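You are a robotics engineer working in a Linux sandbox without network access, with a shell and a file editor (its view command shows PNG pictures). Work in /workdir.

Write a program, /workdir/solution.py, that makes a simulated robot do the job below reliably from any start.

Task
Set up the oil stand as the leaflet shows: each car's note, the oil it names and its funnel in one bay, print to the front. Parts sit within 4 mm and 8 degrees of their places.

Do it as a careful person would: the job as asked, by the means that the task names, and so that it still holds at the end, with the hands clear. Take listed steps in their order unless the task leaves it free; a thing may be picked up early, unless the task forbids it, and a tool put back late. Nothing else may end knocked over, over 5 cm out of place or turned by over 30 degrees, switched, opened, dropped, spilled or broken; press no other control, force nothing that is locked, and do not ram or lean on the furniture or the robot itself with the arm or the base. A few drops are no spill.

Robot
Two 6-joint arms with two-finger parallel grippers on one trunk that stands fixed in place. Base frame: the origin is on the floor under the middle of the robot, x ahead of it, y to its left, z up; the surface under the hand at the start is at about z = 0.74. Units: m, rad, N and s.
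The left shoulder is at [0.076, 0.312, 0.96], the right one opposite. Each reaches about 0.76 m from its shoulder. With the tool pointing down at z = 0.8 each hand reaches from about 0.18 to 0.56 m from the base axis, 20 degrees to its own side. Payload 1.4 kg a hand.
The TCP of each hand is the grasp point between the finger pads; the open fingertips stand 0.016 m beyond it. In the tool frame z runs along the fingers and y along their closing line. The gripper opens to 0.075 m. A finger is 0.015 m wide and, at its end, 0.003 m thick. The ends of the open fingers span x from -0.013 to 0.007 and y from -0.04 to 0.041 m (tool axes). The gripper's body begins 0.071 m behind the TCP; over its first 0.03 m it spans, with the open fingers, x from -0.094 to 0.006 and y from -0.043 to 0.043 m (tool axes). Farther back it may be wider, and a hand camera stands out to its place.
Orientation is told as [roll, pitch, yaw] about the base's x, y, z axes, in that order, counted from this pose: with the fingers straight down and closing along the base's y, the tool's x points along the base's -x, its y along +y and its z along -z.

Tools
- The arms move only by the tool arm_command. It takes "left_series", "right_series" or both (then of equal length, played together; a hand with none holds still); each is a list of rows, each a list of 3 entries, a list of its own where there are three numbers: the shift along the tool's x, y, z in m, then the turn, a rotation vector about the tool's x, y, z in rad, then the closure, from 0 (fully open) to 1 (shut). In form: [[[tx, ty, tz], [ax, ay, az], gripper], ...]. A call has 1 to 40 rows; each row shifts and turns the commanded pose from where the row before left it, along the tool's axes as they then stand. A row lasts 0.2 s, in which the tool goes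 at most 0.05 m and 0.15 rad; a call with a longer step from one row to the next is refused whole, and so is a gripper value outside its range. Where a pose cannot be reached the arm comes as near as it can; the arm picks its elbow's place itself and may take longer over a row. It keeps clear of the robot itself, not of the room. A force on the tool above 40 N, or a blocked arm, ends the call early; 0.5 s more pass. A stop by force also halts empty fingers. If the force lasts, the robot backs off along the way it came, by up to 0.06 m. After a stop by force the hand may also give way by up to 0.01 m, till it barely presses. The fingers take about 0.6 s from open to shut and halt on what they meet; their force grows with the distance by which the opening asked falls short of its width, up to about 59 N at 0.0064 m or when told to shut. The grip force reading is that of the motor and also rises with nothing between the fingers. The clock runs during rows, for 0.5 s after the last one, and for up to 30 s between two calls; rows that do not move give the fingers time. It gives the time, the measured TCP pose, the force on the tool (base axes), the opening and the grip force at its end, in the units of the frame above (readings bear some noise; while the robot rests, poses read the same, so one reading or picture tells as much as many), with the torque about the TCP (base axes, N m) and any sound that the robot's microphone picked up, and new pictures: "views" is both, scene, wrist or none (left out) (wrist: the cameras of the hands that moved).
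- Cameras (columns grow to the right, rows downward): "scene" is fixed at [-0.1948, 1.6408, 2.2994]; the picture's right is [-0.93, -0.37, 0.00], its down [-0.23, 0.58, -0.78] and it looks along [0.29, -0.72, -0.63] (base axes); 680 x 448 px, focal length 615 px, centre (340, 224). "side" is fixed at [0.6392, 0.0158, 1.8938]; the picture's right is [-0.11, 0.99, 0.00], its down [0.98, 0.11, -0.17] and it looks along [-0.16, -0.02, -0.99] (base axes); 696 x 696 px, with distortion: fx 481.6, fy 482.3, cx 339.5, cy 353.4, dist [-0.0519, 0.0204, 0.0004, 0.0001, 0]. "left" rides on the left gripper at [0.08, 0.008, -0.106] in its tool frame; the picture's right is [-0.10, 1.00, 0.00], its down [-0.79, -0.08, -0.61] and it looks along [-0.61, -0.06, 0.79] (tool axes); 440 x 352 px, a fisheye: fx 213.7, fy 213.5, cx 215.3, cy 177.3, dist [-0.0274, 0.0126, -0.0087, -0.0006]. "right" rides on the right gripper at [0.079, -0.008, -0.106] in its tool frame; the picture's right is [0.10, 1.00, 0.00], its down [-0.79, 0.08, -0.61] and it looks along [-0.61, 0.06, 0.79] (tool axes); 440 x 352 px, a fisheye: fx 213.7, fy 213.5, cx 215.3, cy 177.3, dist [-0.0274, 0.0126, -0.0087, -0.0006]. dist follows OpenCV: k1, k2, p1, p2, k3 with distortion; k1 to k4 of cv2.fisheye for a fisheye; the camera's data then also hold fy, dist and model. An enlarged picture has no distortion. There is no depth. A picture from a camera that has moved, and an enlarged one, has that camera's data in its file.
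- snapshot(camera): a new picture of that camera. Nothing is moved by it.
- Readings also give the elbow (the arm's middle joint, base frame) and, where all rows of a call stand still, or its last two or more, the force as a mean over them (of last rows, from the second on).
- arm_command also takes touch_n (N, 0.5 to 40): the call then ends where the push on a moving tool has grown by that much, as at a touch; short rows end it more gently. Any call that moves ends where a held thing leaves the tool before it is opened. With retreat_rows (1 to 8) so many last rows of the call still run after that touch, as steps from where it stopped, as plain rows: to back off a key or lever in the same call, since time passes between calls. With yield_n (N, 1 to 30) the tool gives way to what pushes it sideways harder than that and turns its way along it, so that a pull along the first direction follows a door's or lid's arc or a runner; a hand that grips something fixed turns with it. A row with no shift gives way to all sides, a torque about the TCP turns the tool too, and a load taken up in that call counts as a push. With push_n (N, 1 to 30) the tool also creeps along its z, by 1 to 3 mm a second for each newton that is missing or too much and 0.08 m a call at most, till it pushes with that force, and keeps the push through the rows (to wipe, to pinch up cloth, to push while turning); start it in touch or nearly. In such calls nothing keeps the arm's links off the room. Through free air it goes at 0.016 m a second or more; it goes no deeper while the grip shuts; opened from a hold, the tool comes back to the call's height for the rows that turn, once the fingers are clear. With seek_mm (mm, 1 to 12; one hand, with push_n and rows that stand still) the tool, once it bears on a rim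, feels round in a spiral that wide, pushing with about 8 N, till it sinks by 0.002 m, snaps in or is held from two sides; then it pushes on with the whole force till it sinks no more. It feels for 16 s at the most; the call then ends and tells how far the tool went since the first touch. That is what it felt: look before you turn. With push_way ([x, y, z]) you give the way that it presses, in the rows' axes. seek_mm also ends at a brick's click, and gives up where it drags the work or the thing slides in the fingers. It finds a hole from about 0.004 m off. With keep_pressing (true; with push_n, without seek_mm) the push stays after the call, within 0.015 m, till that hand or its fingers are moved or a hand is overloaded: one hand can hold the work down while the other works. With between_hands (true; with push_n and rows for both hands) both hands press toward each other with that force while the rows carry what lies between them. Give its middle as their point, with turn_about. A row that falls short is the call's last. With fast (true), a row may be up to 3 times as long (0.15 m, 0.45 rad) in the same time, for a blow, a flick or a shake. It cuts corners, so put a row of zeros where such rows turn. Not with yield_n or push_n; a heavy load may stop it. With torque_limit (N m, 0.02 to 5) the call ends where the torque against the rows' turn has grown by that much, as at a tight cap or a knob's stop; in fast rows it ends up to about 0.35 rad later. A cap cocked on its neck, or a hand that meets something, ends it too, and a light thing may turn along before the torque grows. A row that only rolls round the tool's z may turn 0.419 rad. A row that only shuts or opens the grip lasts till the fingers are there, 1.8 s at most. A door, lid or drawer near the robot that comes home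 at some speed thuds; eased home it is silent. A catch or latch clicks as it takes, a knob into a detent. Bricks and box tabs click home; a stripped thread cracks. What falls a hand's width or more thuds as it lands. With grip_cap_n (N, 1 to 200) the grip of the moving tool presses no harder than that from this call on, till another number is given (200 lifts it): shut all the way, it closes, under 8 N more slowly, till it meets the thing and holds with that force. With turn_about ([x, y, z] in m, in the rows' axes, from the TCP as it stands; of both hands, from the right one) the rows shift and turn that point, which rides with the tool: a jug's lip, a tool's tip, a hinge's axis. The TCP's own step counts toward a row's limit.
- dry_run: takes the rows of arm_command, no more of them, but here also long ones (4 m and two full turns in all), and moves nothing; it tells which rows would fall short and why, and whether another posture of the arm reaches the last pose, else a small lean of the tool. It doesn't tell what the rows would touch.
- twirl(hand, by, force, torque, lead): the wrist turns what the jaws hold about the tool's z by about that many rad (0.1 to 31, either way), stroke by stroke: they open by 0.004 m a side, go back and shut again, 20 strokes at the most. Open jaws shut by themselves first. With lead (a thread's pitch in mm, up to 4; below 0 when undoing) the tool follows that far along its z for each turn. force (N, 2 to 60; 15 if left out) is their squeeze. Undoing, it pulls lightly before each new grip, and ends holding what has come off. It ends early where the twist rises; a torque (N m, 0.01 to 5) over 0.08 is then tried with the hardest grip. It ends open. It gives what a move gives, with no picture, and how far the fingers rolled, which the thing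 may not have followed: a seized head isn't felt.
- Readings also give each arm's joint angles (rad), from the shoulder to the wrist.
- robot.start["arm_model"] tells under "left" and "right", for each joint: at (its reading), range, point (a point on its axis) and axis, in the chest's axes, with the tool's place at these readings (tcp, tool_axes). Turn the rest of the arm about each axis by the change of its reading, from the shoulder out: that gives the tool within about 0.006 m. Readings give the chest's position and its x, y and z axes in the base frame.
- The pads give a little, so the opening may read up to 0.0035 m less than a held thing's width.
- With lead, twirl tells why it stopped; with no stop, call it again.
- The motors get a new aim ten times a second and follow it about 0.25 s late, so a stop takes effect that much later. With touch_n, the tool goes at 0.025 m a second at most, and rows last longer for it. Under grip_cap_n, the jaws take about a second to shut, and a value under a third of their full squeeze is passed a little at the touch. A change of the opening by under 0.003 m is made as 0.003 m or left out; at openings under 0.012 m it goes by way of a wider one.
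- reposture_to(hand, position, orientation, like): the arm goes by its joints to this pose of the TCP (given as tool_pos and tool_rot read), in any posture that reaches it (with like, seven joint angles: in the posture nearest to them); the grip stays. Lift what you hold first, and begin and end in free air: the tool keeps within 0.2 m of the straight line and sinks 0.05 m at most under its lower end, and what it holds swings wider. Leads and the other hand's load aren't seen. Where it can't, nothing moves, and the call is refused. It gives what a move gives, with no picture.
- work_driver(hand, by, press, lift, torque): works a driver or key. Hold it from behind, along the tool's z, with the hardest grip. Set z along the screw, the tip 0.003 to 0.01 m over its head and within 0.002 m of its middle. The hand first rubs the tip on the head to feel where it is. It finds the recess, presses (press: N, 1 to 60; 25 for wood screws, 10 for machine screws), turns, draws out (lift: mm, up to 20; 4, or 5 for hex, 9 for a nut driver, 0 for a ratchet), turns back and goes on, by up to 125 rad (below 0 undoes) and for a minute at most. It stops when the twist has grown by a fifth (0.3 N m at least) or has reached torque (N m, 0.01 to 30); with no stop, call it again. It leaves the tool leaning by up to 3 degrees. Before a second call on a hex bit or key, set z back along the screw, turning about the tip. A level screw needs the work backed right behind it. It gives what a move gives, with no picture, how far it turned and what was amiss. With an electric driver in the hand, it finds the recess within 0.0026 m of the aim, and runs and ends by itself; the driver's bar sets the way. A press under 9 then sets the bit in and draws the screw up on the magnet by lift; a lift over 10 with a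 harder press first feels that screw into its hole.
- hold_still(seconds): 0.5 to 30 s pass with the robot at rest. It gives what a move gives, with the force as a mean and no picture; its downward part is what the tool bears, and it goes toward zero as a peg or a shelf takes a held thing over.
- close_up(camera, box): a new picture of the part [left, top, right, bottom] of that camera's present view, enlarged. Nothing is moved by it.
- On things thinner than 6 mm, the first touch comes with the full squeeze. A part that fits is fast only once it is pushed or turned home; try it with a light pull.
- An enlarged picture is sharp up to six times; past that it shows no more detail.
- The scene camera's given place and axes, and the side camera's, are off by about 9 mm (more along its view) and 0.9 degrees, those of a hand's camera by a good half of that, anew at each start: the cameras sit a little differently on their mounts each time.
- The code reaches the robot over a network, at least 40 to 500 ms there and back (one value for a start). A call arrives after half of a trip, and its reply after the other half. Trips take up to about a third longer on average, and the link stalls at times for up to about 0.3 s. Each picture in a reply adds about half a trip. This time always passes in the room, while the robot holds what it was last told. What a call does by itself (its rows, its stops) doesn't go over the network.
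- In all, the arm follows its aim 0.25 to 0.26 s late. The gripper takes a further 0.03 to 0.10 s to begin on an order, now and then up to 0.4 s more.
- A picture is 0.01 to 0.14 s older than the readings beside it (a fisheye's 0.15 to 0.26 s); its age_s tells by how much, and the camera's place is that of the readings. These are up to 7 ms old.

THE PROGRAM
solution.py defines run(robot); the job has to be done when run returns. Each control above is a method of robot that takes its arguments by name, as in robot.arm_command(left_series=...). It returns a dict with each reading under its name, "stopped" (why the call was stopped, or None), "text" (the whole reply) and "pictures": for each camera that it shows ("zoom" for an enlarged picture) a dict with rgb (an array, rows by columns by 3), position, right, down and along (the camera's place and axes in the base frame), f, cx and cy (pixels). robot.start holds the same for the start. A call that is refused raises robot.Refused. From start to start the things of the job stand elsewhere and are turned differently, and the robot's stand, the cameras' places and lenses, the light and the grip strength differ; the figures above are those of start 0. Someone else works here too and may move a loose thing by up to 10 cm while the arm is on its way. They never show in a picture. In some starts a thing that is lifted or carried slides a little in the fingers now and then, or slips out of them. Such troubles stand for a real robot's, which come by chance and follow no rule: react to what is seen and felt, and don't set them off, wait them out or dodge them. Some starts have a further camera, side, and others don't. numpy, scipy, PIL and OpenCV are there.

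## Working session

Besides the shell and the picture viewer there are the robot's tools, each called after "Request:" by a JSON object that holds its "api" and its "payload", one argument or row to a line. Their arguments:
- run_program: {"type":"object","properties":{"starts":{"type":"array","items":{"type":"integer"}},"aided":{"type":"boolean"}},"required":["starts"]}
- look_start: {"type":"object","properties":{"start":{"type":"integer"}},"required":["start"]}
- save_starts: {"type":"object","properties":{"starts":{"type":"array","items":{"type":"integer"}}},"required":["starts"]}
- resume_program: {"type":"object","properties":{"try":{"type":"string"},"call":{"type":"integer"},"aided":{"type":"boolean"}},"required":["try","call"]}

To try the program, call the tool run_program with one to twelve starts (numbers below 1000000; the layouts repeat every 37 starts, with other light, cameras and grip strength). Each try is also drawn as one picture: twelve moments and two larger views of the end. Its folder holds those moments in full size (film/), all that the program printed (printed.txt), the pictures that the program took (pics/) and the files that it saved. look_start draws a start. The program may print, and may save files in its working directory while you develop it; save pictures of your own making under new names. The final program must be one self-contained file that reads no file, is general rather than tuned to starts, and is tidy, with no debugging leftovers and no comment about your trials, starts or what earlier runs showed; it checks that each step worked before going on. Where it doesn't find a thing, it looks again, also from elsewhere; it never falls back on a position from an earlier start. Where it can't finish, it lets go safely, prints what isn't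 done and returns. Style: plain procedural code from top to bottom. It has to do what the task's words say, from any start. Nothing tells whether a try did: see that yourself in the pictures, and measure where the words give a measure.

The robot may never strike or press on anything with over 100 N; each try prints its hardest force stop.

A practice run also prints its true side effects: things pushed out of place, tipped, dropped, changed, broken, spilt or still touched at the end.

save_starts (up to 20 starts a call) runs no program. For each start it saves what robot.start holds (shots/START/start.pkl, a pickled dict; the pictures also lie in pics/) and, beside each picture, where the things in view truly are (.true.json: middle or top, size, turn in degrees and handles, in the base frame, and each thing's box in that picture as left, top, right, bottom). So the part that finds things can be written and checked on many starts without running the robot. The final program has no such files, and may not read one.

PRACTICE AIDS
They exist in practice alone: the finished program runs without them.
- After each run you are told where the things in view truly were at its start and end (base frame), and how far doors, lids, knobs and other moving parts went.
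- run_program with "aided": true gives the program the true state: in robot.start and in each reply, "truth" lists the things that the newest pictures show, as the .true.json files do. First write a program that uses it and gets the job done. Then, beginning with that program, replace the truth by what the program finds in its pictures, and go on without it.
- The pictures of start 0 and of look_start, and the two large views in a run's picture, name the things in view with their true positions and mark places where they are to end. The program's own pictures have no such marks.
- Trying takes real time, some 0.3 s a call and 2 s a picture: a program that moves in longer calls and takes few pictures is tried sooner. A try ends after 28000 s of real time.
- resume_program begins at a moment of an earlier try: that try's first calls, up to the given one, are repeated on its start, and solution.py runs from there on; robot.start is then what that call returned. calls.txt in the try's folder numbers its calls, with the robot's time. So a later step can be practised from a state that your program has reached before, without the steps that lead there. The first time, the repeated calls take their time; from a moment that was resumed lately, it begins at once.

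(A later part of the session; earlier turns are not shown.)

Request:
{"api": "run_program", "payload": {
  "starts": [49,56,66,70],
  "aided": true
}}

```text
start 49: the program ran to its end; ended at 1746 s after 600 calls; force stops 0; side effects: none; picture: runs/038_start49/film.png
truly, at the start (base frame, m): drip tray middle [0.302, -0.19, 0.749], turned 96.0 degrees; funnel rail middle [0.31, 0.068, 0.746], turned -98.0 degrees; orange oil note middle [0.51, 0.215, 0.768], turned -90.0 degrees; small grey oil bottle middle [0.637, 0.205, 0.813], turned 76.0 degrees; small orange funnel middle [0.545, -0.232, 0.76], turned 33.0 degrees; blue oil note middle [0.468, 0.215, 0.768], turned -90.0 degrees; small blue oil bottle middle [0.657, 0.077, 0.813], turned -120.0 degrees; small blue funnel middle [0.63, -0.232, 0.76], turned 33.0 degrees; green oil note middle [0.552, 0.215, 0.768], turned -90.0 degrees; small green oil bottle middle [0.784, -0.274, 0.813], turned 136.0 degrees; small green funnel middle [0.45, -0.232, 0.76], turned 147.0 degrees; measuring glass middle [0.32, -0.378, 0.782], turned -90.0 degrees; measuring glass middle [0.385, -0.378, 0.782], turned -90.0 degrees; orange flow cup middle [0.459, -0.378, 0.771], turned -90.0 degrees; measuring glass middle [0.32, -0.446, 0.782], turned -90.0 degrees; spray bottle middle [0.609, 0.57, 1.083], turned -70.0 degrees
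truly, at the end (base frame, m): drip tray middle [0.586, 0.001, 0.759], turned 90.0 degrees; funnel rail middle [0.585, 0.0, 0.854], turned -90.0 degrees; orange oil note middle [0.473, 0.078, 0.774], turned -90.0 degrees; small grey oil bottle middle [0.525, 0.077, 0.823], turned -88.0 degrees; small orange funnel middle [0.585, 0.073, 0.845], turned -92.0 degrees; blue oil note middle [0.473, 0.001, 0.774], turned -90.0 degrees; small blue oil bottle middle [0.525, 0.0, 0.823], turned -91.0 degrees; small blue funnel middle [0.585, -0.006, 0.845], turned -90.0 degrees; green oil note middle [0.473, -0.079, 0.774], turned -90.0 degrees; small green oil bottle middle [0.525, -0.077, 0.823], turned -90.0 degrees; small green funnel middle [0.585, -0.083, 0.845], turned -88.0 degrees; measuring glass middle [0.32, -0.446, 0.782], turned -90.0 degrees; measuring glass middle [0.32, -0.378, 0.782], turned -90.0 degrees; measuring glass middle [0.385, -0.446, 0.782], turned -90.0 degrees; measuring glass middle [0.385, -0.378, 0.782], turned -90.0 degrees; yellow timer middle [0.383, -0.565, 0.766], turned -90.0 degrees
0.75/0.84/100 at [ 48.8  73.9 104.8] r [ 0.2 -1.2 -2.6] true [ 49.5  73.  105. ] yaw -94 tilt 1
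572  1644 gripped   orange funnel miss [ 1.5 -2.2 -0.7] [ 0.  -0.1 -0.1] w 52.6 F [0.  0.1 0.7] g 9
574  1646 in hand   orange funnel m 0.64/0.82/84 at [ 49.6  72.8 108.8] r [0.8 0.4 0.1] d [-1.6 -0.   1.2 -0.3  0.6  0.4] stand 0.67 true [ 50.5  72.  108. ] yaw -91 tilt 1
576  1650 bottom    orange funnel miss [0.6 1.5 0.3] [-0.1 -0.1 -0. ] w 52.6 F [-0.2 -0.4  2.4] g 9
580  1655 find      orange funnel m 0.60/0.76/103 at [ 48.1  75.5 105.3] r [-0.6  0.2  0.3] true [ 49.5  73.  105. ] yaw -92 tilt 1
583  1670 find      orange funnel m 0.60/0.76/175 at [ 49.   74.4 104.9] r [ 0.1  0.7 -0.3] true [ 49.5  73.  105. ] yaw -92 tilt 1
586  1689 find      orange funnel m 0.49/0.73/250 at [ 49.2  73.7 105.3] r [ 1.1  1.1 -0.3] true [ 49.5  73.  105. ] yaw -92 tilt 1
592  1712 find      orange funnel m 0.83/0.90/71 at [ 50.2  72.6 104.1] r [0.6 0.2 0. ] true [ 49.5  73.  105. ] yaw -92 tilt 1
594  1721 find      orange funnel m 0.58/0.79/160 at [ 49.2  72.3 104.5] r [ 0.6  1.1 -1.7] true [ 49.5  73.  105. ] yaw -92 tilt 1
594  1721 find      blue funnel   m 0.33/0.73/61 at [ 49.8  -6.9 104.7] r [-0.9  0.5  0.5] true [ 49.5  -6.  105. ] yaw -90 tilt 1
597  1734 find      blue funnel   m 0.47/0.66/114 at [ 50.9  -7.2 103.4] r [-2.   1.9 -3. ] true [ 49.5  -6.  105. ] yaw -90 tilt 1
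597  1734 find      green funnel  m 0.74/0.80/77 at [ 49.3 -83.7 104.6] r [-0.8 -0.9  2.1] true [ 49.5 -83.  105. ] yaw -88 tilt 0
599  1739 find      green funnel  m 0.60/0.77/123 at [ 51.8 -84.5 104.4] r [-0.2  1.1 -0.1] true [ 49.5 -83.  105. ] yaw -88 tilt 0
599  1739 find      grey bottle   m 0.53/0.57/305 at [-10.4  77.2  83.8] r [ 0.7 -0.8  3. ] true [-10.5  77.   83. ] yaw -88 tilt 0
599  1739 find      blue bottle   m 0.58/0.60/270 at [-11.4   0.3  83.8] r [ 0.8 -0.5 -1.9] true [-10.5   0.   83. ] yaw -91 tilt 0
599  1739 find      green bottle  m 0.54/0.61/333 at [-10.9 -76.8  85.1] r [-0.1 -1.6 -0.7] true [-10.5 -77.   83. ] yaw -90 tilt 0
599  1739 find      orange note   m 0.83/0.83/124 at [-62.9  78.3  35.4] r [-0.3 -6.2 -0.2] true [-62.5  78.   34. ] yaw -90 tilt 6
599  1739 find      blue note     m 0.58/0.61/112 at [-62.    0.4  33.9] r [-0.1 -4.8 -0.1] true [-62.5   1.   34. ] yaw -90 tilt 6
599  1739 find      green note    m 0.85/0.85/126 at [-59.9 -78.8  33.7] r [ -1.3 -14.9   0.2] true [-62.5 -79.   34. ] yaw -90 tilt 6
The oil stand is set up.
CPU 244 CLOCK 1746 CALLS 600

start 56: the program ran to its end; ended at 2650 s after 825 calls; force stops 0; side effects: none; picture: runs/038_start56/film.png
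truly, at the start (base frame, m): drip tray middle [0.412, 0.054, 0.749], turned -94.0 degrees; funnel rail middle [0.319, 0.015, 0.746], turned -81.0 degrees; orange oil note middle [0.51, 0.265, 0.768], turned -90.0 degrees; small grey oil bottle middle [0.653, 0.152, 0.813], turned -55.0 degrees; small orange funnel middle [0.545, -0.182, 0.76], turned 33.0 degrees; blue oil note middle [0.468, 0.265, 0.768], turned -90.0 degrees; small blue oil bottle middle [0.397, 0.213, 0.813], turned 153.0 degrees; small blue funnel middle [0.63, -0.182, 0.76], turned 33.0 degrees; green oil note middle [0.552, 0.265, 0.768], turned -90.0 degrees; small green oil bottle middle [0.652, -0.033, 0.813], turned 15.0 degrees; small green funnel middle [0.45, -0.182, 0.76], turned 147.0 degrees; measuring glass middle [0.32, -0.396, 0.782], turned -90.0 degrees; measuring glass middle [0.385, -0.396, 0.782], turned -90.0 degrees; measuring glass middle [0.32, -0.328, 0.782], turned -90.0 degrees; dial thermometer middle [0.387, -0.609, 0.791], turned -90.0 degrees; measuring glass middle [0.385, -0.328, 0.782], turned -90.0 degrees
truly, at the end (base frame, m): drip tray middle [0.586, 0.051, 0.759], turned -90.0 degrees; funnel rail middle [0.585, 0.05, 0.854], turned -90.0 degrees; orange oil note middle [0.473, 0.128, 0.774], turned -90.0 degrees; small grey oil bottle middle [0.524, 0.127, 0.823], turned -88.0 degrees; small orange funnel middle [0.585, 0.123, 0.845], turned -93.0 degrees; blue oil note middle [0.473, 0.05, 0.774], turned -90.0 degrees; small blue oil bottle middle [0.525, 0.05, 0.823], turned -90.0 degrees; small blue funnel middle [0.585, 0.045, 0.845], turned -92.0 degrees; green oil note middle [0.473, -0.028, 0.774], turned -90.0 degrees; small green oil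 bottle middle [0.526, -0.027, 0.823], turned -91.0 degrees; small green funnel middle [0.586, -0.033, 0.845], turned -88.0 degrees; measuring glass middle [0.32, -0.396, 0.782], turned -90.0 degrees; dial thermometer middle [0.387, -0.609, 0.791], turned -90.0 degrees; measuring glass middle [0.32, -0.328, 0.782], turned -90.0 degrees; measuring glass middle [0.385, -0.396, 0.782], turned -90.0 degrees; yellow timer middle [0.383, -0.515, 0.766], turned -90.0 degrees
[ 48.9  73.1 105.1] r [-0.1  0.8 -3.8] true [ 49.5  73.  105. ] yaw -93 tilt 1
803  2494 find      orange funnel m 0.37/0.64/256 at [ 48.9  73.1 104.8] r [-0.1  0.9 -4.2] true [ 49.5  73.  105. ] yaw -93 tilt 1
803  2494 find      blue funnel   m 0.34/0.67/175 at [ 49.9  -3.9 103.6] r [ 0.5  0.8 -1.6] true [ 49.5  -5.  105. ] yaw -92 tilt 1
806  2510 find      blue funnel   m 0.34/0.67/231 at [ 49.9  -4.1 103.3] r [ 0.7  0.9 -2. ] true [ 49.5  -5.  105. ] yaw -92 tilt 1
806  2510 find      green funnel  m 0.67/0.86/132 at [ 51.1 -82.5 103. ] r [0.7 0.1 2.5] true [ 50.5 -83.  105. ] yaw -88 tilt 0
806  2510 find      grey bottle   m 0.22/0.46/250 at [-13.1  77.4  81.8] r [-0.6  1.8 -1.2] true [-11.5  77.   83. ] yaw -88 tilt 0
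809  2530 find      grey bottle   m 0.26/0.43/372 at [-10.5  78.2  83.1] r [ 0.4 -0.9 -0.7] true [-11.5  77.   83. ] yaw -88 tilt 0
811  2538 find      grey bottle   m 0.32/0.46/544 at [-10.4  77.7  82.9] r [-0.  -1.   0.1] true [-11.5  77.   83. ] yaw -88 tilt 0
813  2546 find      grey bottle   m 0.26/0.45/633 at [-11.5  77.8  83.4] r [ 0.  -0.   0.6] true [-11.5  77.   83. ] yaw -88 tilt 0
815  2570 find      grey bottle   m 0.28/0.45/789 at [-11.5  77.8  83.4] r [ 0.  -0.   0.6] true [-11.5  77.   83. ] yaw -88 tilt 0
817  2598 find      grey bottle   m 0.32/0.48/889 at [-11.3  78.   83.3] r [ 0.2 -0.3  1.5] true [-11.5  77.   83. ] yaw -88 tilt 0
817  2598 find      blue bottle   m 0.46/0.48/229 at [-10.1   1.   82.8] r [-0.2 -0.7  0.7] true [-10.5  -0.   83. ] yaw -90 tilt 0
817  2598 find      green bottle  m 0.52/0.54/266 at [ -8.9 -77.1  81.4] r [-0.4 -0.8 -3.4] true [ -9.5 -77.   83. ] yaw -91 tilt 0
817  2598 find      orange note   m 0.08/0.51/19 at [-74.2 215.8  28. ] r [-0.  0. -1.] true [-62.5  78.   34. ] yaw -90 tilt 6
819  2625 find      orange note   m 0.31/0.72/166 at [-62.4  78.   33.9] r [ 0.  -4.9 -0.1] true [-62.5  78.   34. ] yaw -90 tilt 6
821  2633 find      orange note   m 0.64/0.83/215 at [-62.4  77.6  34.6] r [ 0.1 -5.3 -0. ] true [-62.5  78.   34. ] yaw -90 tilt 6
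821  2633 find      blue note     m 0.02/0.92/70 at [-64.    0.1  33.7] r [-0.   1.7  0.2] true [-62.5  -0.   34. ] yaw -90 tilt 6
824  2645 find      blue note     m 0.41/0.76/159 at [-64.1   0.3  35.3] r [-0.   1.6  0.1] true [-62.5  -0.   34. ] yaw -90 tilt 6
824  2645 find      green note    m 0.44/0.88/77 at [-64.1 -77.9  33.8] r [-0.   1.6 -0.1] true [-62.5 -78.   34. ] yaw -90 tilt 6
The oil stand is set up.
CPU 580 CLOCK 2650 CALLS 825

start 66: the program ran to its end; ended at 1229 s after 464 calls; force stops 0; side effects: none; picture: runs/038_start66/film.png
truly, at the start (base frame, m): drip tray middle [0.304, 0.093, 0.749], turned -91.0 degrees; funnel rail middle [0.217, -0.102, 0.746], turned -95.0 degrees; orange oil note middle [0.41, 0.265, 0.768], turned -90.0 degrees; small grey oil bottle middle [0.544, 0.298, 0.813], turned 120.0 degrees; small orange funnel middle [0.445, -0.182, 0.76], turned 33.0 degrees; blue oil note middle [0.368, 0.265, 0.768], turned -90.0 degrees; small blue oil bottle middle [0.569, 0.074, 0.813], turned 148.0 degrees; small blue funnel middle [0.53, -0.182, 0.76], turned 33.0 degrees; green oil note middle [0.452, 0.265, 0.768], turned -90.0 degrees; small green oil bottle middle [0.663, -0.243, 0.813], turned 85.0 degrees; small green funnel middle [0.35, -0.182, 0.76], turned 147.0 degrees; spray bottle middle [0.509, 0.62, 1.083], turned -70.0 degrees; spray bottle trigger middle [0.496, 0.654, 1.173], turned to -0.0 degrees (shut 0.0, open 20.0); measuring glass middle [0.285, -0.328, 0.782], turned -90.0 degrees; measuring glass middle [0.22, -0.328, 0.782], turned -90.0 degrees; orange flow cup middle [0.359, -0.328, 0.771], turned -90.0 degrees
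truly, at the end (base frame, m): drip tray middle [0.486, 0.051, 0.759], turned -90.0 degrees; funnel rail middle [0.485, 0.05, 0.854], turned -90.0 degrees; orange oil note middle [0.373, 0.127, 0.774], turned -90.0 degrees; small grey oil bottle middle [0.425, 0.129, 0.823], turned -90.0 degrees; small orange funnel middle [0.485, 0.124, 0.845], turned -88.0 degrees; blue oil note middle [0.373, 0.05, 0.774], turned -90.0 degrees; small blue oil bottle middle [0.424, 0.051, 0.823], turned -92.0 degrees; small blue funnel middle [0.485, 0.045, 0.845], turned -92.0 degrees; green oil note middle [0.373, -0.028, 0.774], turned -90.0 degrees; small green oil bottle middle [0.425, -0.029, 0.823], turned -89.0 degrees; small green funnel middle [0.485, -0.033, 0.845], turned -92.0 degrees; dial thermometer middle [0.287, -0.609, 0.791], turned -90.0 degrees; measuring glass middle [0.22, -0.396, 0.782], turned -90.0 degrees; measuring glass middle [0.285, -0.396, 0.782], turned -90.0 degrees; yellow timer middle [0.283, -0.515, 0.766], turned -90.0 degrees; measuring glass middle [0.22, -0.328, 0.782], turned -90.0 degrees
truly, parts that move: spray bottle trigger turns from 0 (shut) to 20 (open) degrees: -0 at the start, -0 to -0 on the way, -0 at the end
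78.4  59.9] r [-9.4 -6.7 -0.9] d [-0.9 -0.1 -0.6 -0.2 -0.5  0.5] stand 0.62 true [-64.5 -78.   59. ] yaw -91 tilt 11
441  1151 hover     green note    miss [ 0.4 -0.4 -0.1] [-0.1 -0.1  0.3] w 0.7 F [ 0.6 -0.9 -0.4] g 54
442  1153 down 1    green note    miss [ 0.5  1.  10.7] [-0.3  0.2  0. ] w 0.7 F [-1.7  0.9  5.8] g 54
443  1160 down 9    green note    miss [-0.1 -0.3  4.4] [-0.2 -0.1 -0.1] w 0.7 F [-1.5  1.8  0.9] g 54
444  1164 bottom    green note    miss [ 0.1 -0.8  0.8] [-0.3 -0.2 -0.2] w 0.7 F [-0.5  0.4  1.5] g 53
445  1165 in hand   green note    m 0.00/0.00/0 at [-62.7 -78.7  34.8] r [-0.3 -6.7 -0.1] d [-0.  0.  0. -0. -0.  0.] stand 0.65 true [-62.5 -77.   34. ] yaw -90 tilt 6
446  1166 watched   green note    m 0.23/0.53/55 at [-62.6 -79.1  35.1] r [ 0.1 -6.7  0.1] d [-0.7  0.1 -0.2 -0.1  0.3 -0.2] stand 0.65 true [-62.5 -78.   34. ] yaw -90 tilt 6
451  1171 find      green note    m 0.63/0.63/136 at [-62.9 -79.1  35.3] r [ 0.3 -6.2  0.1] true [-62.5 -78.   34. ] yaw -90 tilt 6
457  1192 find      orange funnel m 0.57/0.79/81 at [ 49.1  74.3 104.9] r [1.1 0.6 2.2] true [ 49.5  74.  105. ] yaw -88 tilt 1
460  1205 find      orange funnel m 0.56/0.67/147 at [ 47.8  75.2 106.5] r [2.4 1.3 0.4] true [ 49.5  74.  105. ] yaw -88 tilt 1
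460  1205 find      blue funnel   m 0.51/0.73/166 at [ 49.4  -4.5 104.9] r [-0.3  0.5 -2.6] true [ 49.5  -5.  105. ] yaw -92 tilt 1
460  1205 find      green funnel  m 0.72/0.87/156 at [ 49.2 -81.8 104.4] r [ 0.1  0.3 -1.3] true [ 49.5 -83.  105. ] yaw -92 tilt 0
460  1205 find      grey bottle   m 0.53/0.53/203 at [-11.2  80.6  83.2] r [ 1.1  0.3 -0.4] true [-10.5  79.   83. ] yaw -90 tilt 0
460  1205 find      blue bottle   m 0.49/0.49/272 at [-11.1   0.9  83. ] r [-0.  -1.  -3.4] true [-11.5   1.   83. ] yaw -92 tilt 0
460  1205 find      green bottle  m 0.51/0.53/244 at [ -9.7 -77.9  82.1] r [ 0.3 -1.1  0.1] true [-10.5 -79.   83. ] yaw -89 tilt 0
460  1205 find      orange note   m 0.48/0.61/83 at [-62.3  77.6  34.6] r [-0.  -5.4  0.2] true [-62.5  77.   34. ] yaw -90 tilt 6
460  1205 find      blue note     m 0.29/0.53/77 at [-61.6   0.1  34.1] r [-0.  -5.  -0.1] true [-62.5  -0.   34. ] yaw -90 tilt 6
463  1223 find      blue note     m 0.42/0.53/164 at [-61.6  -0.4  33.8] r [-0.1 -4.8 -0.1] true [-62.5  -0.   34. ] yaw -90 tilt 6
463  1223 find      green note    m 0.60/0.62/122 at [-63.3 -78.6  32.9] r [0.1 2.3 0.2] true [-62.5 -78.   34. ] yaw -90 tilt 6
The oil stand is set up.
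CPU 199 CLOCK 1229 CALLS 464

start 70: the program ran to its end; ended at 1293 s after 463 calls; force stops 0; side effects: none; picture: runs/038_start70/film.png
truly, at the start (base frame, m): drip tray middle [0.301, 0.158, 0.749], turned -96.0 degrees; funnel rail middle [0.209, 0.039, 0.746], turned -99.0 degrees; orange oil note middle [0.41, 0.265, 0.768], turned -90.0 degrees; small grey oil bottle middle [0.549, 0.195, 0.813], turned -114.0 degrees; small orange funnel middle [0.445, -0.182, 0.76], turned 33.0 degrees; blue oil note middle [0.368, 0.265, 0.768], turned -90.0 degrees; small blue oil bottle middle [0.575, 0.056, 0.813], turned 116.0 degrees; small blue funnel middle [0.53, -0.182, 0.76], turned 33.0 degrees; green oil note middle [0.452, 0.265, 0.768], turned -90.0 degrees; small green oil bottle middle [0.675, -0.306, 0.813], turned -21.0 degrees; small green funnel middle [0.35, -0.182, 0.76], turned 147.0 degrees; measuring glass middle [0.285, -0.328, 0.782], turned -90.0 degrees; measuring glass middle [0.22, -0.328, 0.782], turned -90.0 degrees; orange flow cup middle [0.359, -0.328, 0.771], turned -90.0 degrees; red flow cup middle [0.427, -0.328, 0.771], turned -90.0 degrees; measuring glass middle [0.285, -0.396, 0.782], turned -90.0 degrees
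truly, at the end (base frame, m): drip tray middle [0.486, 0.049, 0.759], turned -90.0 degrees; funnel rail middle [0.485, 0.05, 0.854], turned -90.0 degrees; orange oil note middle [0.373, 0.128, 0.774], turned -90.0 degrees; small grey oil bottle middle [0.426, 0.127, 0.823], turned -90.0 degrees; small orange funnel middle [0.485, 0.123, 0.845], turned -92.0 degrees; blue oil note middle [0.373, 0.05, 0.774], turned -90.0 degrees; small blue oil bottle middle [0.424, 0.05, 0.823], turned -90.0 degrees; small blue funnel middle [0.485, 0.045, 0.845], turned -90.0 degrees; green oil note middle [0.373, -0.028, 0.774], turned -90.0 degrees; small green oil bottle middle [0.425, -0.029, 0.823], turned -88.0 degrees; small green funnel middle [0.485, -0.033, 0.845], turned -90.0 degrees; measuring glass middle [0.22, -0.396, 0.782], turned -90.0 degrees; dial thermometer middle [0.287, -0.609, 0.791], turned -90.0 degrees; measuring glass middle [0.285, -0.396, 0.782], turned -90.0 degrees; measuring glass middle [0.22, -0.328, 0.782], turned -90.0 degrees; yellow timer middle [0.283, -0.515, 0.766], turned -90.0 degrees
truly, parts that move: spray bottle trigger turns from 0 (shut) to 20 (open) degrees: -0 at the start, -0 to -0 on the way, -0 at the end
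.5 -79.   79. ] yaw -91 tilt 11
442  1238 hover     green note    miss [-0.7  0.4  0.2] [ 0.2  0.  -0. ] w 1.0 F [ 0.8 -1.2 -0.1] g 50
443  1239 in hand   green note    m 0.71/0.90/35 at [-62.8 -76.5  57.7] r [-8.  -6.5 -0.2] d [ 0.2  0.1  0.1  0.1  0.7 -0.3] stand 0.69 true [-62.5 -76.   57. ] yaw -91 tilt 11
444  1240 watched   green note    m 0.84/0.85/136 at [-62.8 -76.2  58.4] r [-7.9 -6.3 -0.2] d [ 0.1  0.2 -0.6  0.1  0.8 -0.3] stand 0.69 true [-62.5 -76.   57. ] yaw -91 tilt 11
447  1246 hover     green note    miss [-0.3 -0.8  0. ] [-0.  -0.  -0.1] w 1.0 F [0.3 0.  0.5] g 50
448  1247 down 1    green note    miss [1.  0.7 3.8] [ 0.  -0.1  0.1] w 1.0 F [0.9 0.2 0.2] g 50
449  1252 bottom    green note    miss [ 0.1 -0.3  0.8] [-0.2  0.2  0.1] w 1.0 F [-0.9  1.8  1.1] g 49
450  1252 in hand   green note    m 0.00/0.00/0 at [-62.7 -78.4  35.2] r [-0.2 -6.3  0.2] d [-0. -0. -0.  0. -0.  0.] stand 0.66 true [-62.5 -78.   34. ] yaw -90 tilt 7
451  1254 watched   green note    m 0.19/0.55/30 at [-61.5 -76.   29.8] r [ 1.4 -8.1  0.6] d [ 3.3 -0.4  4.3 -1.9  1.6  0.4] stand 0.66 true [-62.5 -78.   34. ] yaw -90 tilt 7
456  1260 find      green note    m 0.60/0.70/108 at [-62.3 -78.2  34. ] r [ 0.  -5.8  0. ] true [-62.5 -78.   34. ] yaw -90 tilt 6
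462  1285 find      orange funnel m 0.46/0.70/119 at [ 47.6  71.9 106. ] r [-2.4  1.5 -2.7] true [ 49.5  73.  105. ] yaw -92 tilt 1
462  1285 find      blue funnel   m 0.47/0.67/122 at [ 50.   -5.2 104.6] r [-0.8 -0.   0.9] true [ 49.5  -5.  105. ] yaw -90 tilt 1
462  1285 find      green funnel  m 0.72/0.86/140 at [ 50.8 -83.1 104.2] r [ 0.3 -0.7  0.7] true [ 49.5 -83.  105. ] yaw -90 tilt 1
462  1285 find      grey bottle   m 0.51/0.51/234 at [-9.1 77.4 82.8] r [-0.3 -0.8  1.4] true [-9.5 77.  83. ] yaw -90 tilt 0
462  1285 find      blue bottle   m 0.53/0.54/197 at [-10.8   0.4  82.7] r [ 0.  -0.8  0.5] true [-11.5  -0.   83. ] yaw -90 tilt 0
462  1285 find      green bottle  m 0.57/0.61/210 at [ -9.9 -78.8  82.4] r [-0.3 -0.2  2.6] true [-10.5 -79.   83. ] yaw -88 tilt 0
462  1285 find      orange note   m 0.54/0.74/78 at [-63.6  78.   35.2] r [-0.  -6.1  0.3] true [-62.5  78.   34. ] yaw -90 tilt 6
462  1285 find      blue note     m 0.58/0.58/70 at [-61.8  -0.1  34.5] r [ 0.  -4.9 -0. ] true [-62.5  -0.   34. ] yaw -90 tilt 6
462  1285 find      green note    m 0.59/0.59/78 at [-62.2 -78.5  34.5] r [ 0.  -5.4  0.1] true [-62.5 -78.   34. ] yaw -90 tilt 6
The oil stand is set up.
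CPU 213 CLOCK 1293 CALLS 463
```

```bash
cd /workdir && for s in 49 56 66 70; do echo == $s; ./pr 038_start$s 'PLAN|SETB|MOVED|STOP|DONE|Error|READ' | cut -c1-130; done
```

```text
== 49
PLAN call 29 drip tray set w2 cost 3.0 left yaw -90 lean 35 y 19 to [49.4 0 13 0 -6 0.]
MOVED 32 drip tray [-233.5 -190 9.] 96.0 at 31 -> [-238.5 -244 9.] 95.0 0
SETBACK call 33 the drip tray is not where it was
PLAN call 38 drip tray set w2 cost 3.6 left yaw -90 lean 40 y -1 to [49.4 0 13 0 -6 0.]
SETBACK call 42 the drip tray is not where it was
PLAN call 47 drip tray set w2 cost 3.9 left yaw -90 lean 30 y 39 to [49.4 0 13 0 -6 0.]
PLAN call 78 funnel rail set w40 cost 1.9 right yaw 90 lean 45 y -19 to [49.4 0 109.4 0 -8 0.]
PLAN call 104 blue bottle stop w30 cost 4.1 left yaw -10 lean 56 y -1 to [-190 -15 0 0 0 -30.]
PLAN call 131 orange funnel set w56 cost 2.2 right yaw 105 lean 90 y 12 to [49.5 78 33 0 0 -60.]
PLAN call 156 orange funnel twist w56 cost 0.6 right yaw 70 lean 55 y 8 to [49.5 78 33 0 0 0.]
PLAN call 179 blue funnel set w56 cost 2.7 right yaw 120 lean 85 y 10 to [49.5 0 33 0 0 -60.]
PLAN call 210 blue funnel twist w56 cost 0.4 right yaw 65 lean 45 y 6 to [49.5 0 33 0 0 0.]
PLAN call 232 green funnel set w56 cost 1.4 right yaw -90 lean -70 y 12 to [49.5 -78 33 0 0 0.]
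PLAN call 263 green funnel twist w56 cost 0.3 right yaw 45 lean 35 y 4 to [49.5 -78 33 0 0 0.]
PLAN call 292 grey bottle stop w30 cost 3.9 left yaw -170 lean 40 y -1 to [-235 30 0 0 0 60.]
PLAN call 318 grey bottle set w30 cost 0.4 left yaw -50 lean 32 y -3 to [-10.5 78 10.4 0 0 0.]
PLAN call 339 blue bottle set w30 cost 0.4 right yaw 30 lean 32 y 2 to [-10.5 0 10.4 0 0 0.]
PLAN call 367 green bottle stop w30 cost 4.3 right yaw 140 lean 72 y 5 to [-145 -15 0 0 0 -60.]
PLAN call 393 green bottle set w30 cost 0.4 right yaw 50 lean 32 y 3 to [-10.5 -78 10.4 0 0 0.]
PLAN call 415 orange note set w2 cost 0.8 left yaw -90 lean 30 y 9 to [-60.5 78 10.4 0 -6.5 0.]
PLAN call 444 blue note set w2 cost 0.8 left yaw -90 lean 30 y 9 to [-60.5 0 10.4 0 -6.5 0.]
 STOP call 453 stopped in row 8 (left hand): the held thing left the tool; the commanded pose is now the measured one
SETBACK call 453 the left arm ended early: stopped in row 8 (left hand): the held thing left the tool; the commanded pose is now t
PLAN call 462 blue note set w68 cost 3.8 left yaw 0 lean -75 y 0 to [-60.5 0 10.4 0 0 0.]
 STOP call 470 stopped in row 23 (left hand): the held thing left the tool; the commanded pose is now the measured one
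SETBACK call 470 the left arm ended early: stopped in row 23 (left hand): the held thing left the tool; the commanded pose is now 
PLAN call 484 blue note set w68 cost 3.9 right yaw -0 lean 75 y 0 to [-60.5 0 10.4 0 0 0.]
PLAN call 492 blue note set w2 cost 5.0 left yaw -90 lean 20 y -11 to [-60.5 0 10.4 0 -6.5 0.]
PLAN call 525 green note set w2 cost 1.5 left yaw -90 lean 35 y -11 to [-60.5 -78 10.4 0 -6.5 0.]
PLAN call 564 orange funnel twist w56 cost 0.3 left yaw -45 lean 45 y -5 to [49.5 78 33 0 0 0.]
== 56
PLAN call 45 drip tray set w2 cost 3.3 right yaw 90 lean 35 y -29 to [49.4 0 13 0 -6 0.]
PLAN call 70 funnel rail set w40 cost 1.7 left yaw -90 lean 40 y 9 to [49.4 0 109.4 0 -8 0.]
MOVED 74 funnel rail [-216.5 -35 6.] -81.0 at 73 -> [-135.5 -35 6.] -81.0 0
SETBACK call 75 the funnel rail is not where it was
PLAN call 80 blue bottle stop w30 cost 3.8 left yaw 80 lean 16 y 2 to [-235 75 0 -0 -0 -90.]
PLAN call 103 funnel rail set w40 cost 2.9 left yaw -90 lean 40 y -11 to [49.4 0 109.4 0 -8 0.]
PLAN call 130 orange funnel set w56 cost 2.3 right yaw 105 lean 90 y 12 to [49.5 78 33 0 0 -60.]
MOVED 136 small orange funnel [9.5 -232 20.] 33.0 at 135 -> [9.5 -232 21.] 25.0 81
PLAN call 162 orange funnel twist w56 cost 0.8 left yaw 45 lean 55 y 6 to [49.5 78 33 0 0 0.]
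PLAN call 186 blue funnel set w56 cost 2.8 right yaw 120 lean 85 y 10 to [49.5 0 33 0 0 -60.]
PLAN call 215 blue funnel twist w56 cost 0.6 right yaw 65 lean 55 y 8 to [49.5 0 33 0 0 0.]
SETBACK call 218 the blue funnel is not where it was
PLAN call 222 blue funnel twist w56 cost 1.4 right yaw 75 lean 60 y 9 to [49.5 0 33 0 0 0.]
PLAN call 239 green bottle stop w30 cost 4.4 right yaw -60 lean 56 y -6 to [-145 -15 0 0 0 60.]
PLAN call 262 green funnel set w56 cost 3.5 right yaw 60 lean 90 y 10 to [49.5 -78 33 0 0 0.]
PLAN call 292 green funnel twist w56 cost 0.4 right yaw 55 lean 45 y 6 to [49.5 -78 33 0 0 0.]
PLAN call 315 orange funnel twist w56 cost 2.8 left yaw -105 lean 45 y -7 to [49.5 78 33 0 0 28.4]
SETBACK call 322 the fingers missed the orange funnel
PLAN call 331 orange funnel twist w56 cost 3.6 left yaw -130 lean 45 y -5 to [49.5 78 33 0 0 55.8]
SETBACK call 338 the fingers missed the orange funnel
PLAN call 347 orange funnel twist w56 cost 0.3 left yaw -60 lean 35 y -5 to [49.5 78 33 0 0 0.]
MOVED 353 small orange funnel [50.5 73 105.] -84.0 at 352 -> [48.5 73 105.] -78.0 9
PLAN call 366 orange funnel twist w56 cost 1.1 left yaw 45 lean 50 y 6 to [49.5 78 33 0 0 0.]
PLAN call 398 orange funnel twist w56 cost 0.7 left yaw -75 lean 45 y -7 to [49.5 78 33 0 0 0.]
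PLAN call 418 orange funnel twist w56 cost 0.5 left yaw -70 lean 40 y -6 to [49.5 78 33 0 0 0.]
MOVED 423 small orange funnel [45.5 80 105.] 151.0 at 422 -> [45.5 79 105.] 137.0 5
PLAN call 436 orange funnel twist w56 cost 1.8 left yaw -85 lean 60 y -9 to [49.5 78 33 0 0 0.]
PLAN call 463 orange funnel twist w56 cost 2.7 left yaw 65 lean 45 y 6 to [49.5 78 33 0 0 -27.8]
PLAN call 485 orange funnel twist w56 cost 0.6 left yaw -75 lean 45 y -7 to [49.5 78 33 0 0 0.]
PLAN call 505 orange funnel twist w56 cost 0.3 left yaw -60 lean 35 y -5 to [49.5 78 33 0 0 0.]
MOVED 513 small orange funnel [47.5 74 105.] -89.0 at 512 -> [48.5 75 107.] -85.0 11
SETBACK call 513 the fingers missed the orange funnel
PLAN call 531 orange funnel twist w56 cost 4.5 left yaw -135 lean 35 y -4 to [49.5 78 33 0 0 69.2]
SETBACK call 540 the fingers missed the orange funnel
PLAN call 549 blue funnel twist w56 cost 0.4 left yaw -50 lean 40 y -5 to [49.5 0 33 0 0 0.]
PLAN call 569 green funnel twist w56 cost 0.4 right yaw 45 lean 40 y 4 to [49.5 -78 33 0 0 0.]
PLAN call 588 grey bottle stop w30 cost 5.1 left yaw -110 lean 72 y -8 to [-190 -105 0 0 0 60.]
PLAN call 617 grey bottle set w30 cost 0.4 left yaw -50 lean 32 y -3 to [-10.5 78 10.4 0 0 0.]
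PLAN call 640 blue bottle set w30 cost 0.4 left yaw -0 lean 32 y 0 to [-10.5 0 10.4 0 0 0.]
PLAN call 664 green bottle set w30 cost 0.4 right yaw 20 lean 32 y 1 to [-10.5 -78 10.4 0 0 0.]
PLAN call 691 orange note set w2 cost 0.5 left yaw 90 lean -20 y 11 to [-60.5 78 10.4 0 -6.5 0.]
PLAN call 724 blue note set w2 cost 0.9 left yaw -90 lean 20 y -1 to [-60.5 0 10.4 0 -6.5 0.]
PLAN call 754 green note set w2 cost 1.1 left yaw -90 lean 20 y 9 to [-60.5 -78 10.4 0 -6.5 0.]
== 66
PLAN call 27 drip tray set w2 cost 0.3 left yaw -90 lean 5 y -1 to [49.5 0 10.4 0 0 0.]
PLAN call 55 funnel rail drag w0 cost 0.3 right yaw 75 lean -3 y 0 to [-171.5 -152.2 0 0 0 -5.1]
PLAN call 68 funnel rail set w40 cost 0.2 left yaw -90 lean 25 y -1 to [49.5 0 108.4 0 0 0.]
PLAN call 91 orange funnel set w56 cost 2.1 right yaw 105 lean 85 y 11 to [49.5 78 33 0 0 -60.]
PLAN call 118 orange funnel twist w56 cost 0.4 left yaw 45 lean 35 y 4 to [49.5 78 33 0 0 0.]
PLAN call 134 blue funnel set w56 cost 1.0 right yaw 105 lean 55 y 8 to [49.5 0 33 0 0 -30.]
PLAN call 162 blue funnel twist w56 cost 0.3 right yaw 60 lean 35 y 5 to [49.5 0 33 0 0 0.]
PLAN call 184 blue funnel twist w56 cost 0.2 left yaw -45 lean 25 y -2 to [49.5 0 33 0 0 0.]
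PLAN call 198 green funnel set w56 cost 1.5 right yaw -110 lean -70 y 11 to [49.5 -78 33 0 0 30.]
SETBACK call 217 the right arm does not get the green funnel over its place
PLAN call 236 green funnel set w56 cost 2.4 right yaw -80 lean -70 y 12 to [49.5 -78 33 0 0 0.]
PLAN call 269 grey bottle set w30 cost 3.2 left yaw -110 lean -8 y 2 to [-10.5 78 10.4 0 0 0.]
PLAN call 294 blue bottle set w30 cost 1.2 left yaw 40 lean 32 y 3 to [-10.5 0 10.4 0 0 0.]
PLAN call 319 green bottle stop w30 cost 3.7 right yaw 180 lean 48 y 0 to [-190 -15 0 0 0 -60.]
PLAN call 345 green bottle set w30 cost 0.4 left yaw -40 lean 24 y -2 to [-10.5 -78 10.4 0 0 0.]
PLAN call 367 orange note set w2 cost 0.6 left yaw 90 lean -20 y 11 to [-60.5 78 10.4 0 -6.5 0.]
PLAN call 395 blue note set w2 cost 0.9 left yaw -90 lean 20 y -1 to [-60.5 0 10.4 0 -6.5 0.]
PLAN call 422 green note set w2 cost 0.9 left yaw -90 lean 20 y -1 to [-60.5 -78 10.4 0 -6.5 0.]
== 70
PLAN call 28 drip tray set w2 cost 0.3 left yaw -90 lean 5 y -1 to [49.5 0 10.4 0 0 0.]
 STOP call 37 stopped in row 6 (left hand): the held thing left the tool; the commanded pose is now the measured one
SETBACK call 37 the left arm ended early: stopped in row 6 (left hand): the held thing left the tool; the commanded pose is now th
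PLAN call 47 drip tray set w2 cost 1.0 left yaw -90 lean 10 y -21 to [49.5 0 10.4 0 0 0.]
PLAN call 72 funnel rail drag w0 cost 0.6 right yaw 90 lean -0 y 0 to [-176.8 -61.8 0.1 0 0 -9.]
PLAN call 85 funnel rail set w40 cost 0.5 left yaw -90 lean 40 y 9 to [49.5 0 108.4 0 0 0.]
 STOP call 93 stopped in row 5 (left hand): the held thing left the tool; the commanded pose is now the measured one
SETBACK call 93 the left arm ended early: stopped in row 5 (left hand): the held thing left the tool; the commanded pose is now th
PLAN call 104 funnel rail set w40 cost 1.1 left yaw -90 lean 45 y 29 to [49.5 0 108.4 0 0 0.]
PLAN call 129 orange funnel set w56 cost 2.2 right yaw 100 lean 85 y 12 to [49.5 78 33 0 0 -60.]
PLAN call 155 orange funnel twist w56 cost 0.4 right yaw 70 lean 45 y 7 to [49.5 78 33 0 0 0.]
PLAN call 173 blue funnel set w56 cost 1.0 right yaw 110 lean 50 y 7 to [49.5 0 33 0 0 -30.]
PLAN call 200 blue funnel twist w56 cost 0.2 right yaw 55 lean 30 y 3 to [49.5 0 33 0 0 0.]
PLAN call 216 green funnel set w56 cost 1.5 right yaw -110 lean -70 y 11 to [49.5 -78 33 0 0 30.]
PLAN call 241 green funnel twist w56 cost 0.3 left yaw -60 lean 30 y -4 to [49.5 -78 33 0 0 0.]
PLAN call 263 grey bottle set w30 cost 0.5 left yaw -10 lean 24 y -1 to [-10.5 78 10.4 0 0 0.]
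PLAN call 290 blue bottle stop w30 cost 4.4 left yaw 80 lean 48 y 6 to [-190 -15 0 -0 -0 -90.]
PLAN call 317 blue bottle set w30 cost 0.4 left yaw -10 lean 24 y -1 to [-10.5 0 10.4 0 0 0.]
PLAN call 337 green bottle set w30 cost 1.2 right yaw -30 lean 48 y -3 to [-10.5 -78 10.4 0 0 0.]
PLAN call 360 orange note set w2 cost 0.6 left yaw 90 lean -20 y 11 to [-60.5 78 10.4 0 -6.5 0.]
PLAN call 386 blue note set w2 cost 0.9 left yaw -90 lean 20 y -1 to [-60.5 0 10.4 0 -6.5 0.]
PLAN call 414 green note set w2 cost 0.9 left yaw -90 lean 20 y 9 to [-60.5 -78 10.4 0 -6.5 0.]
```

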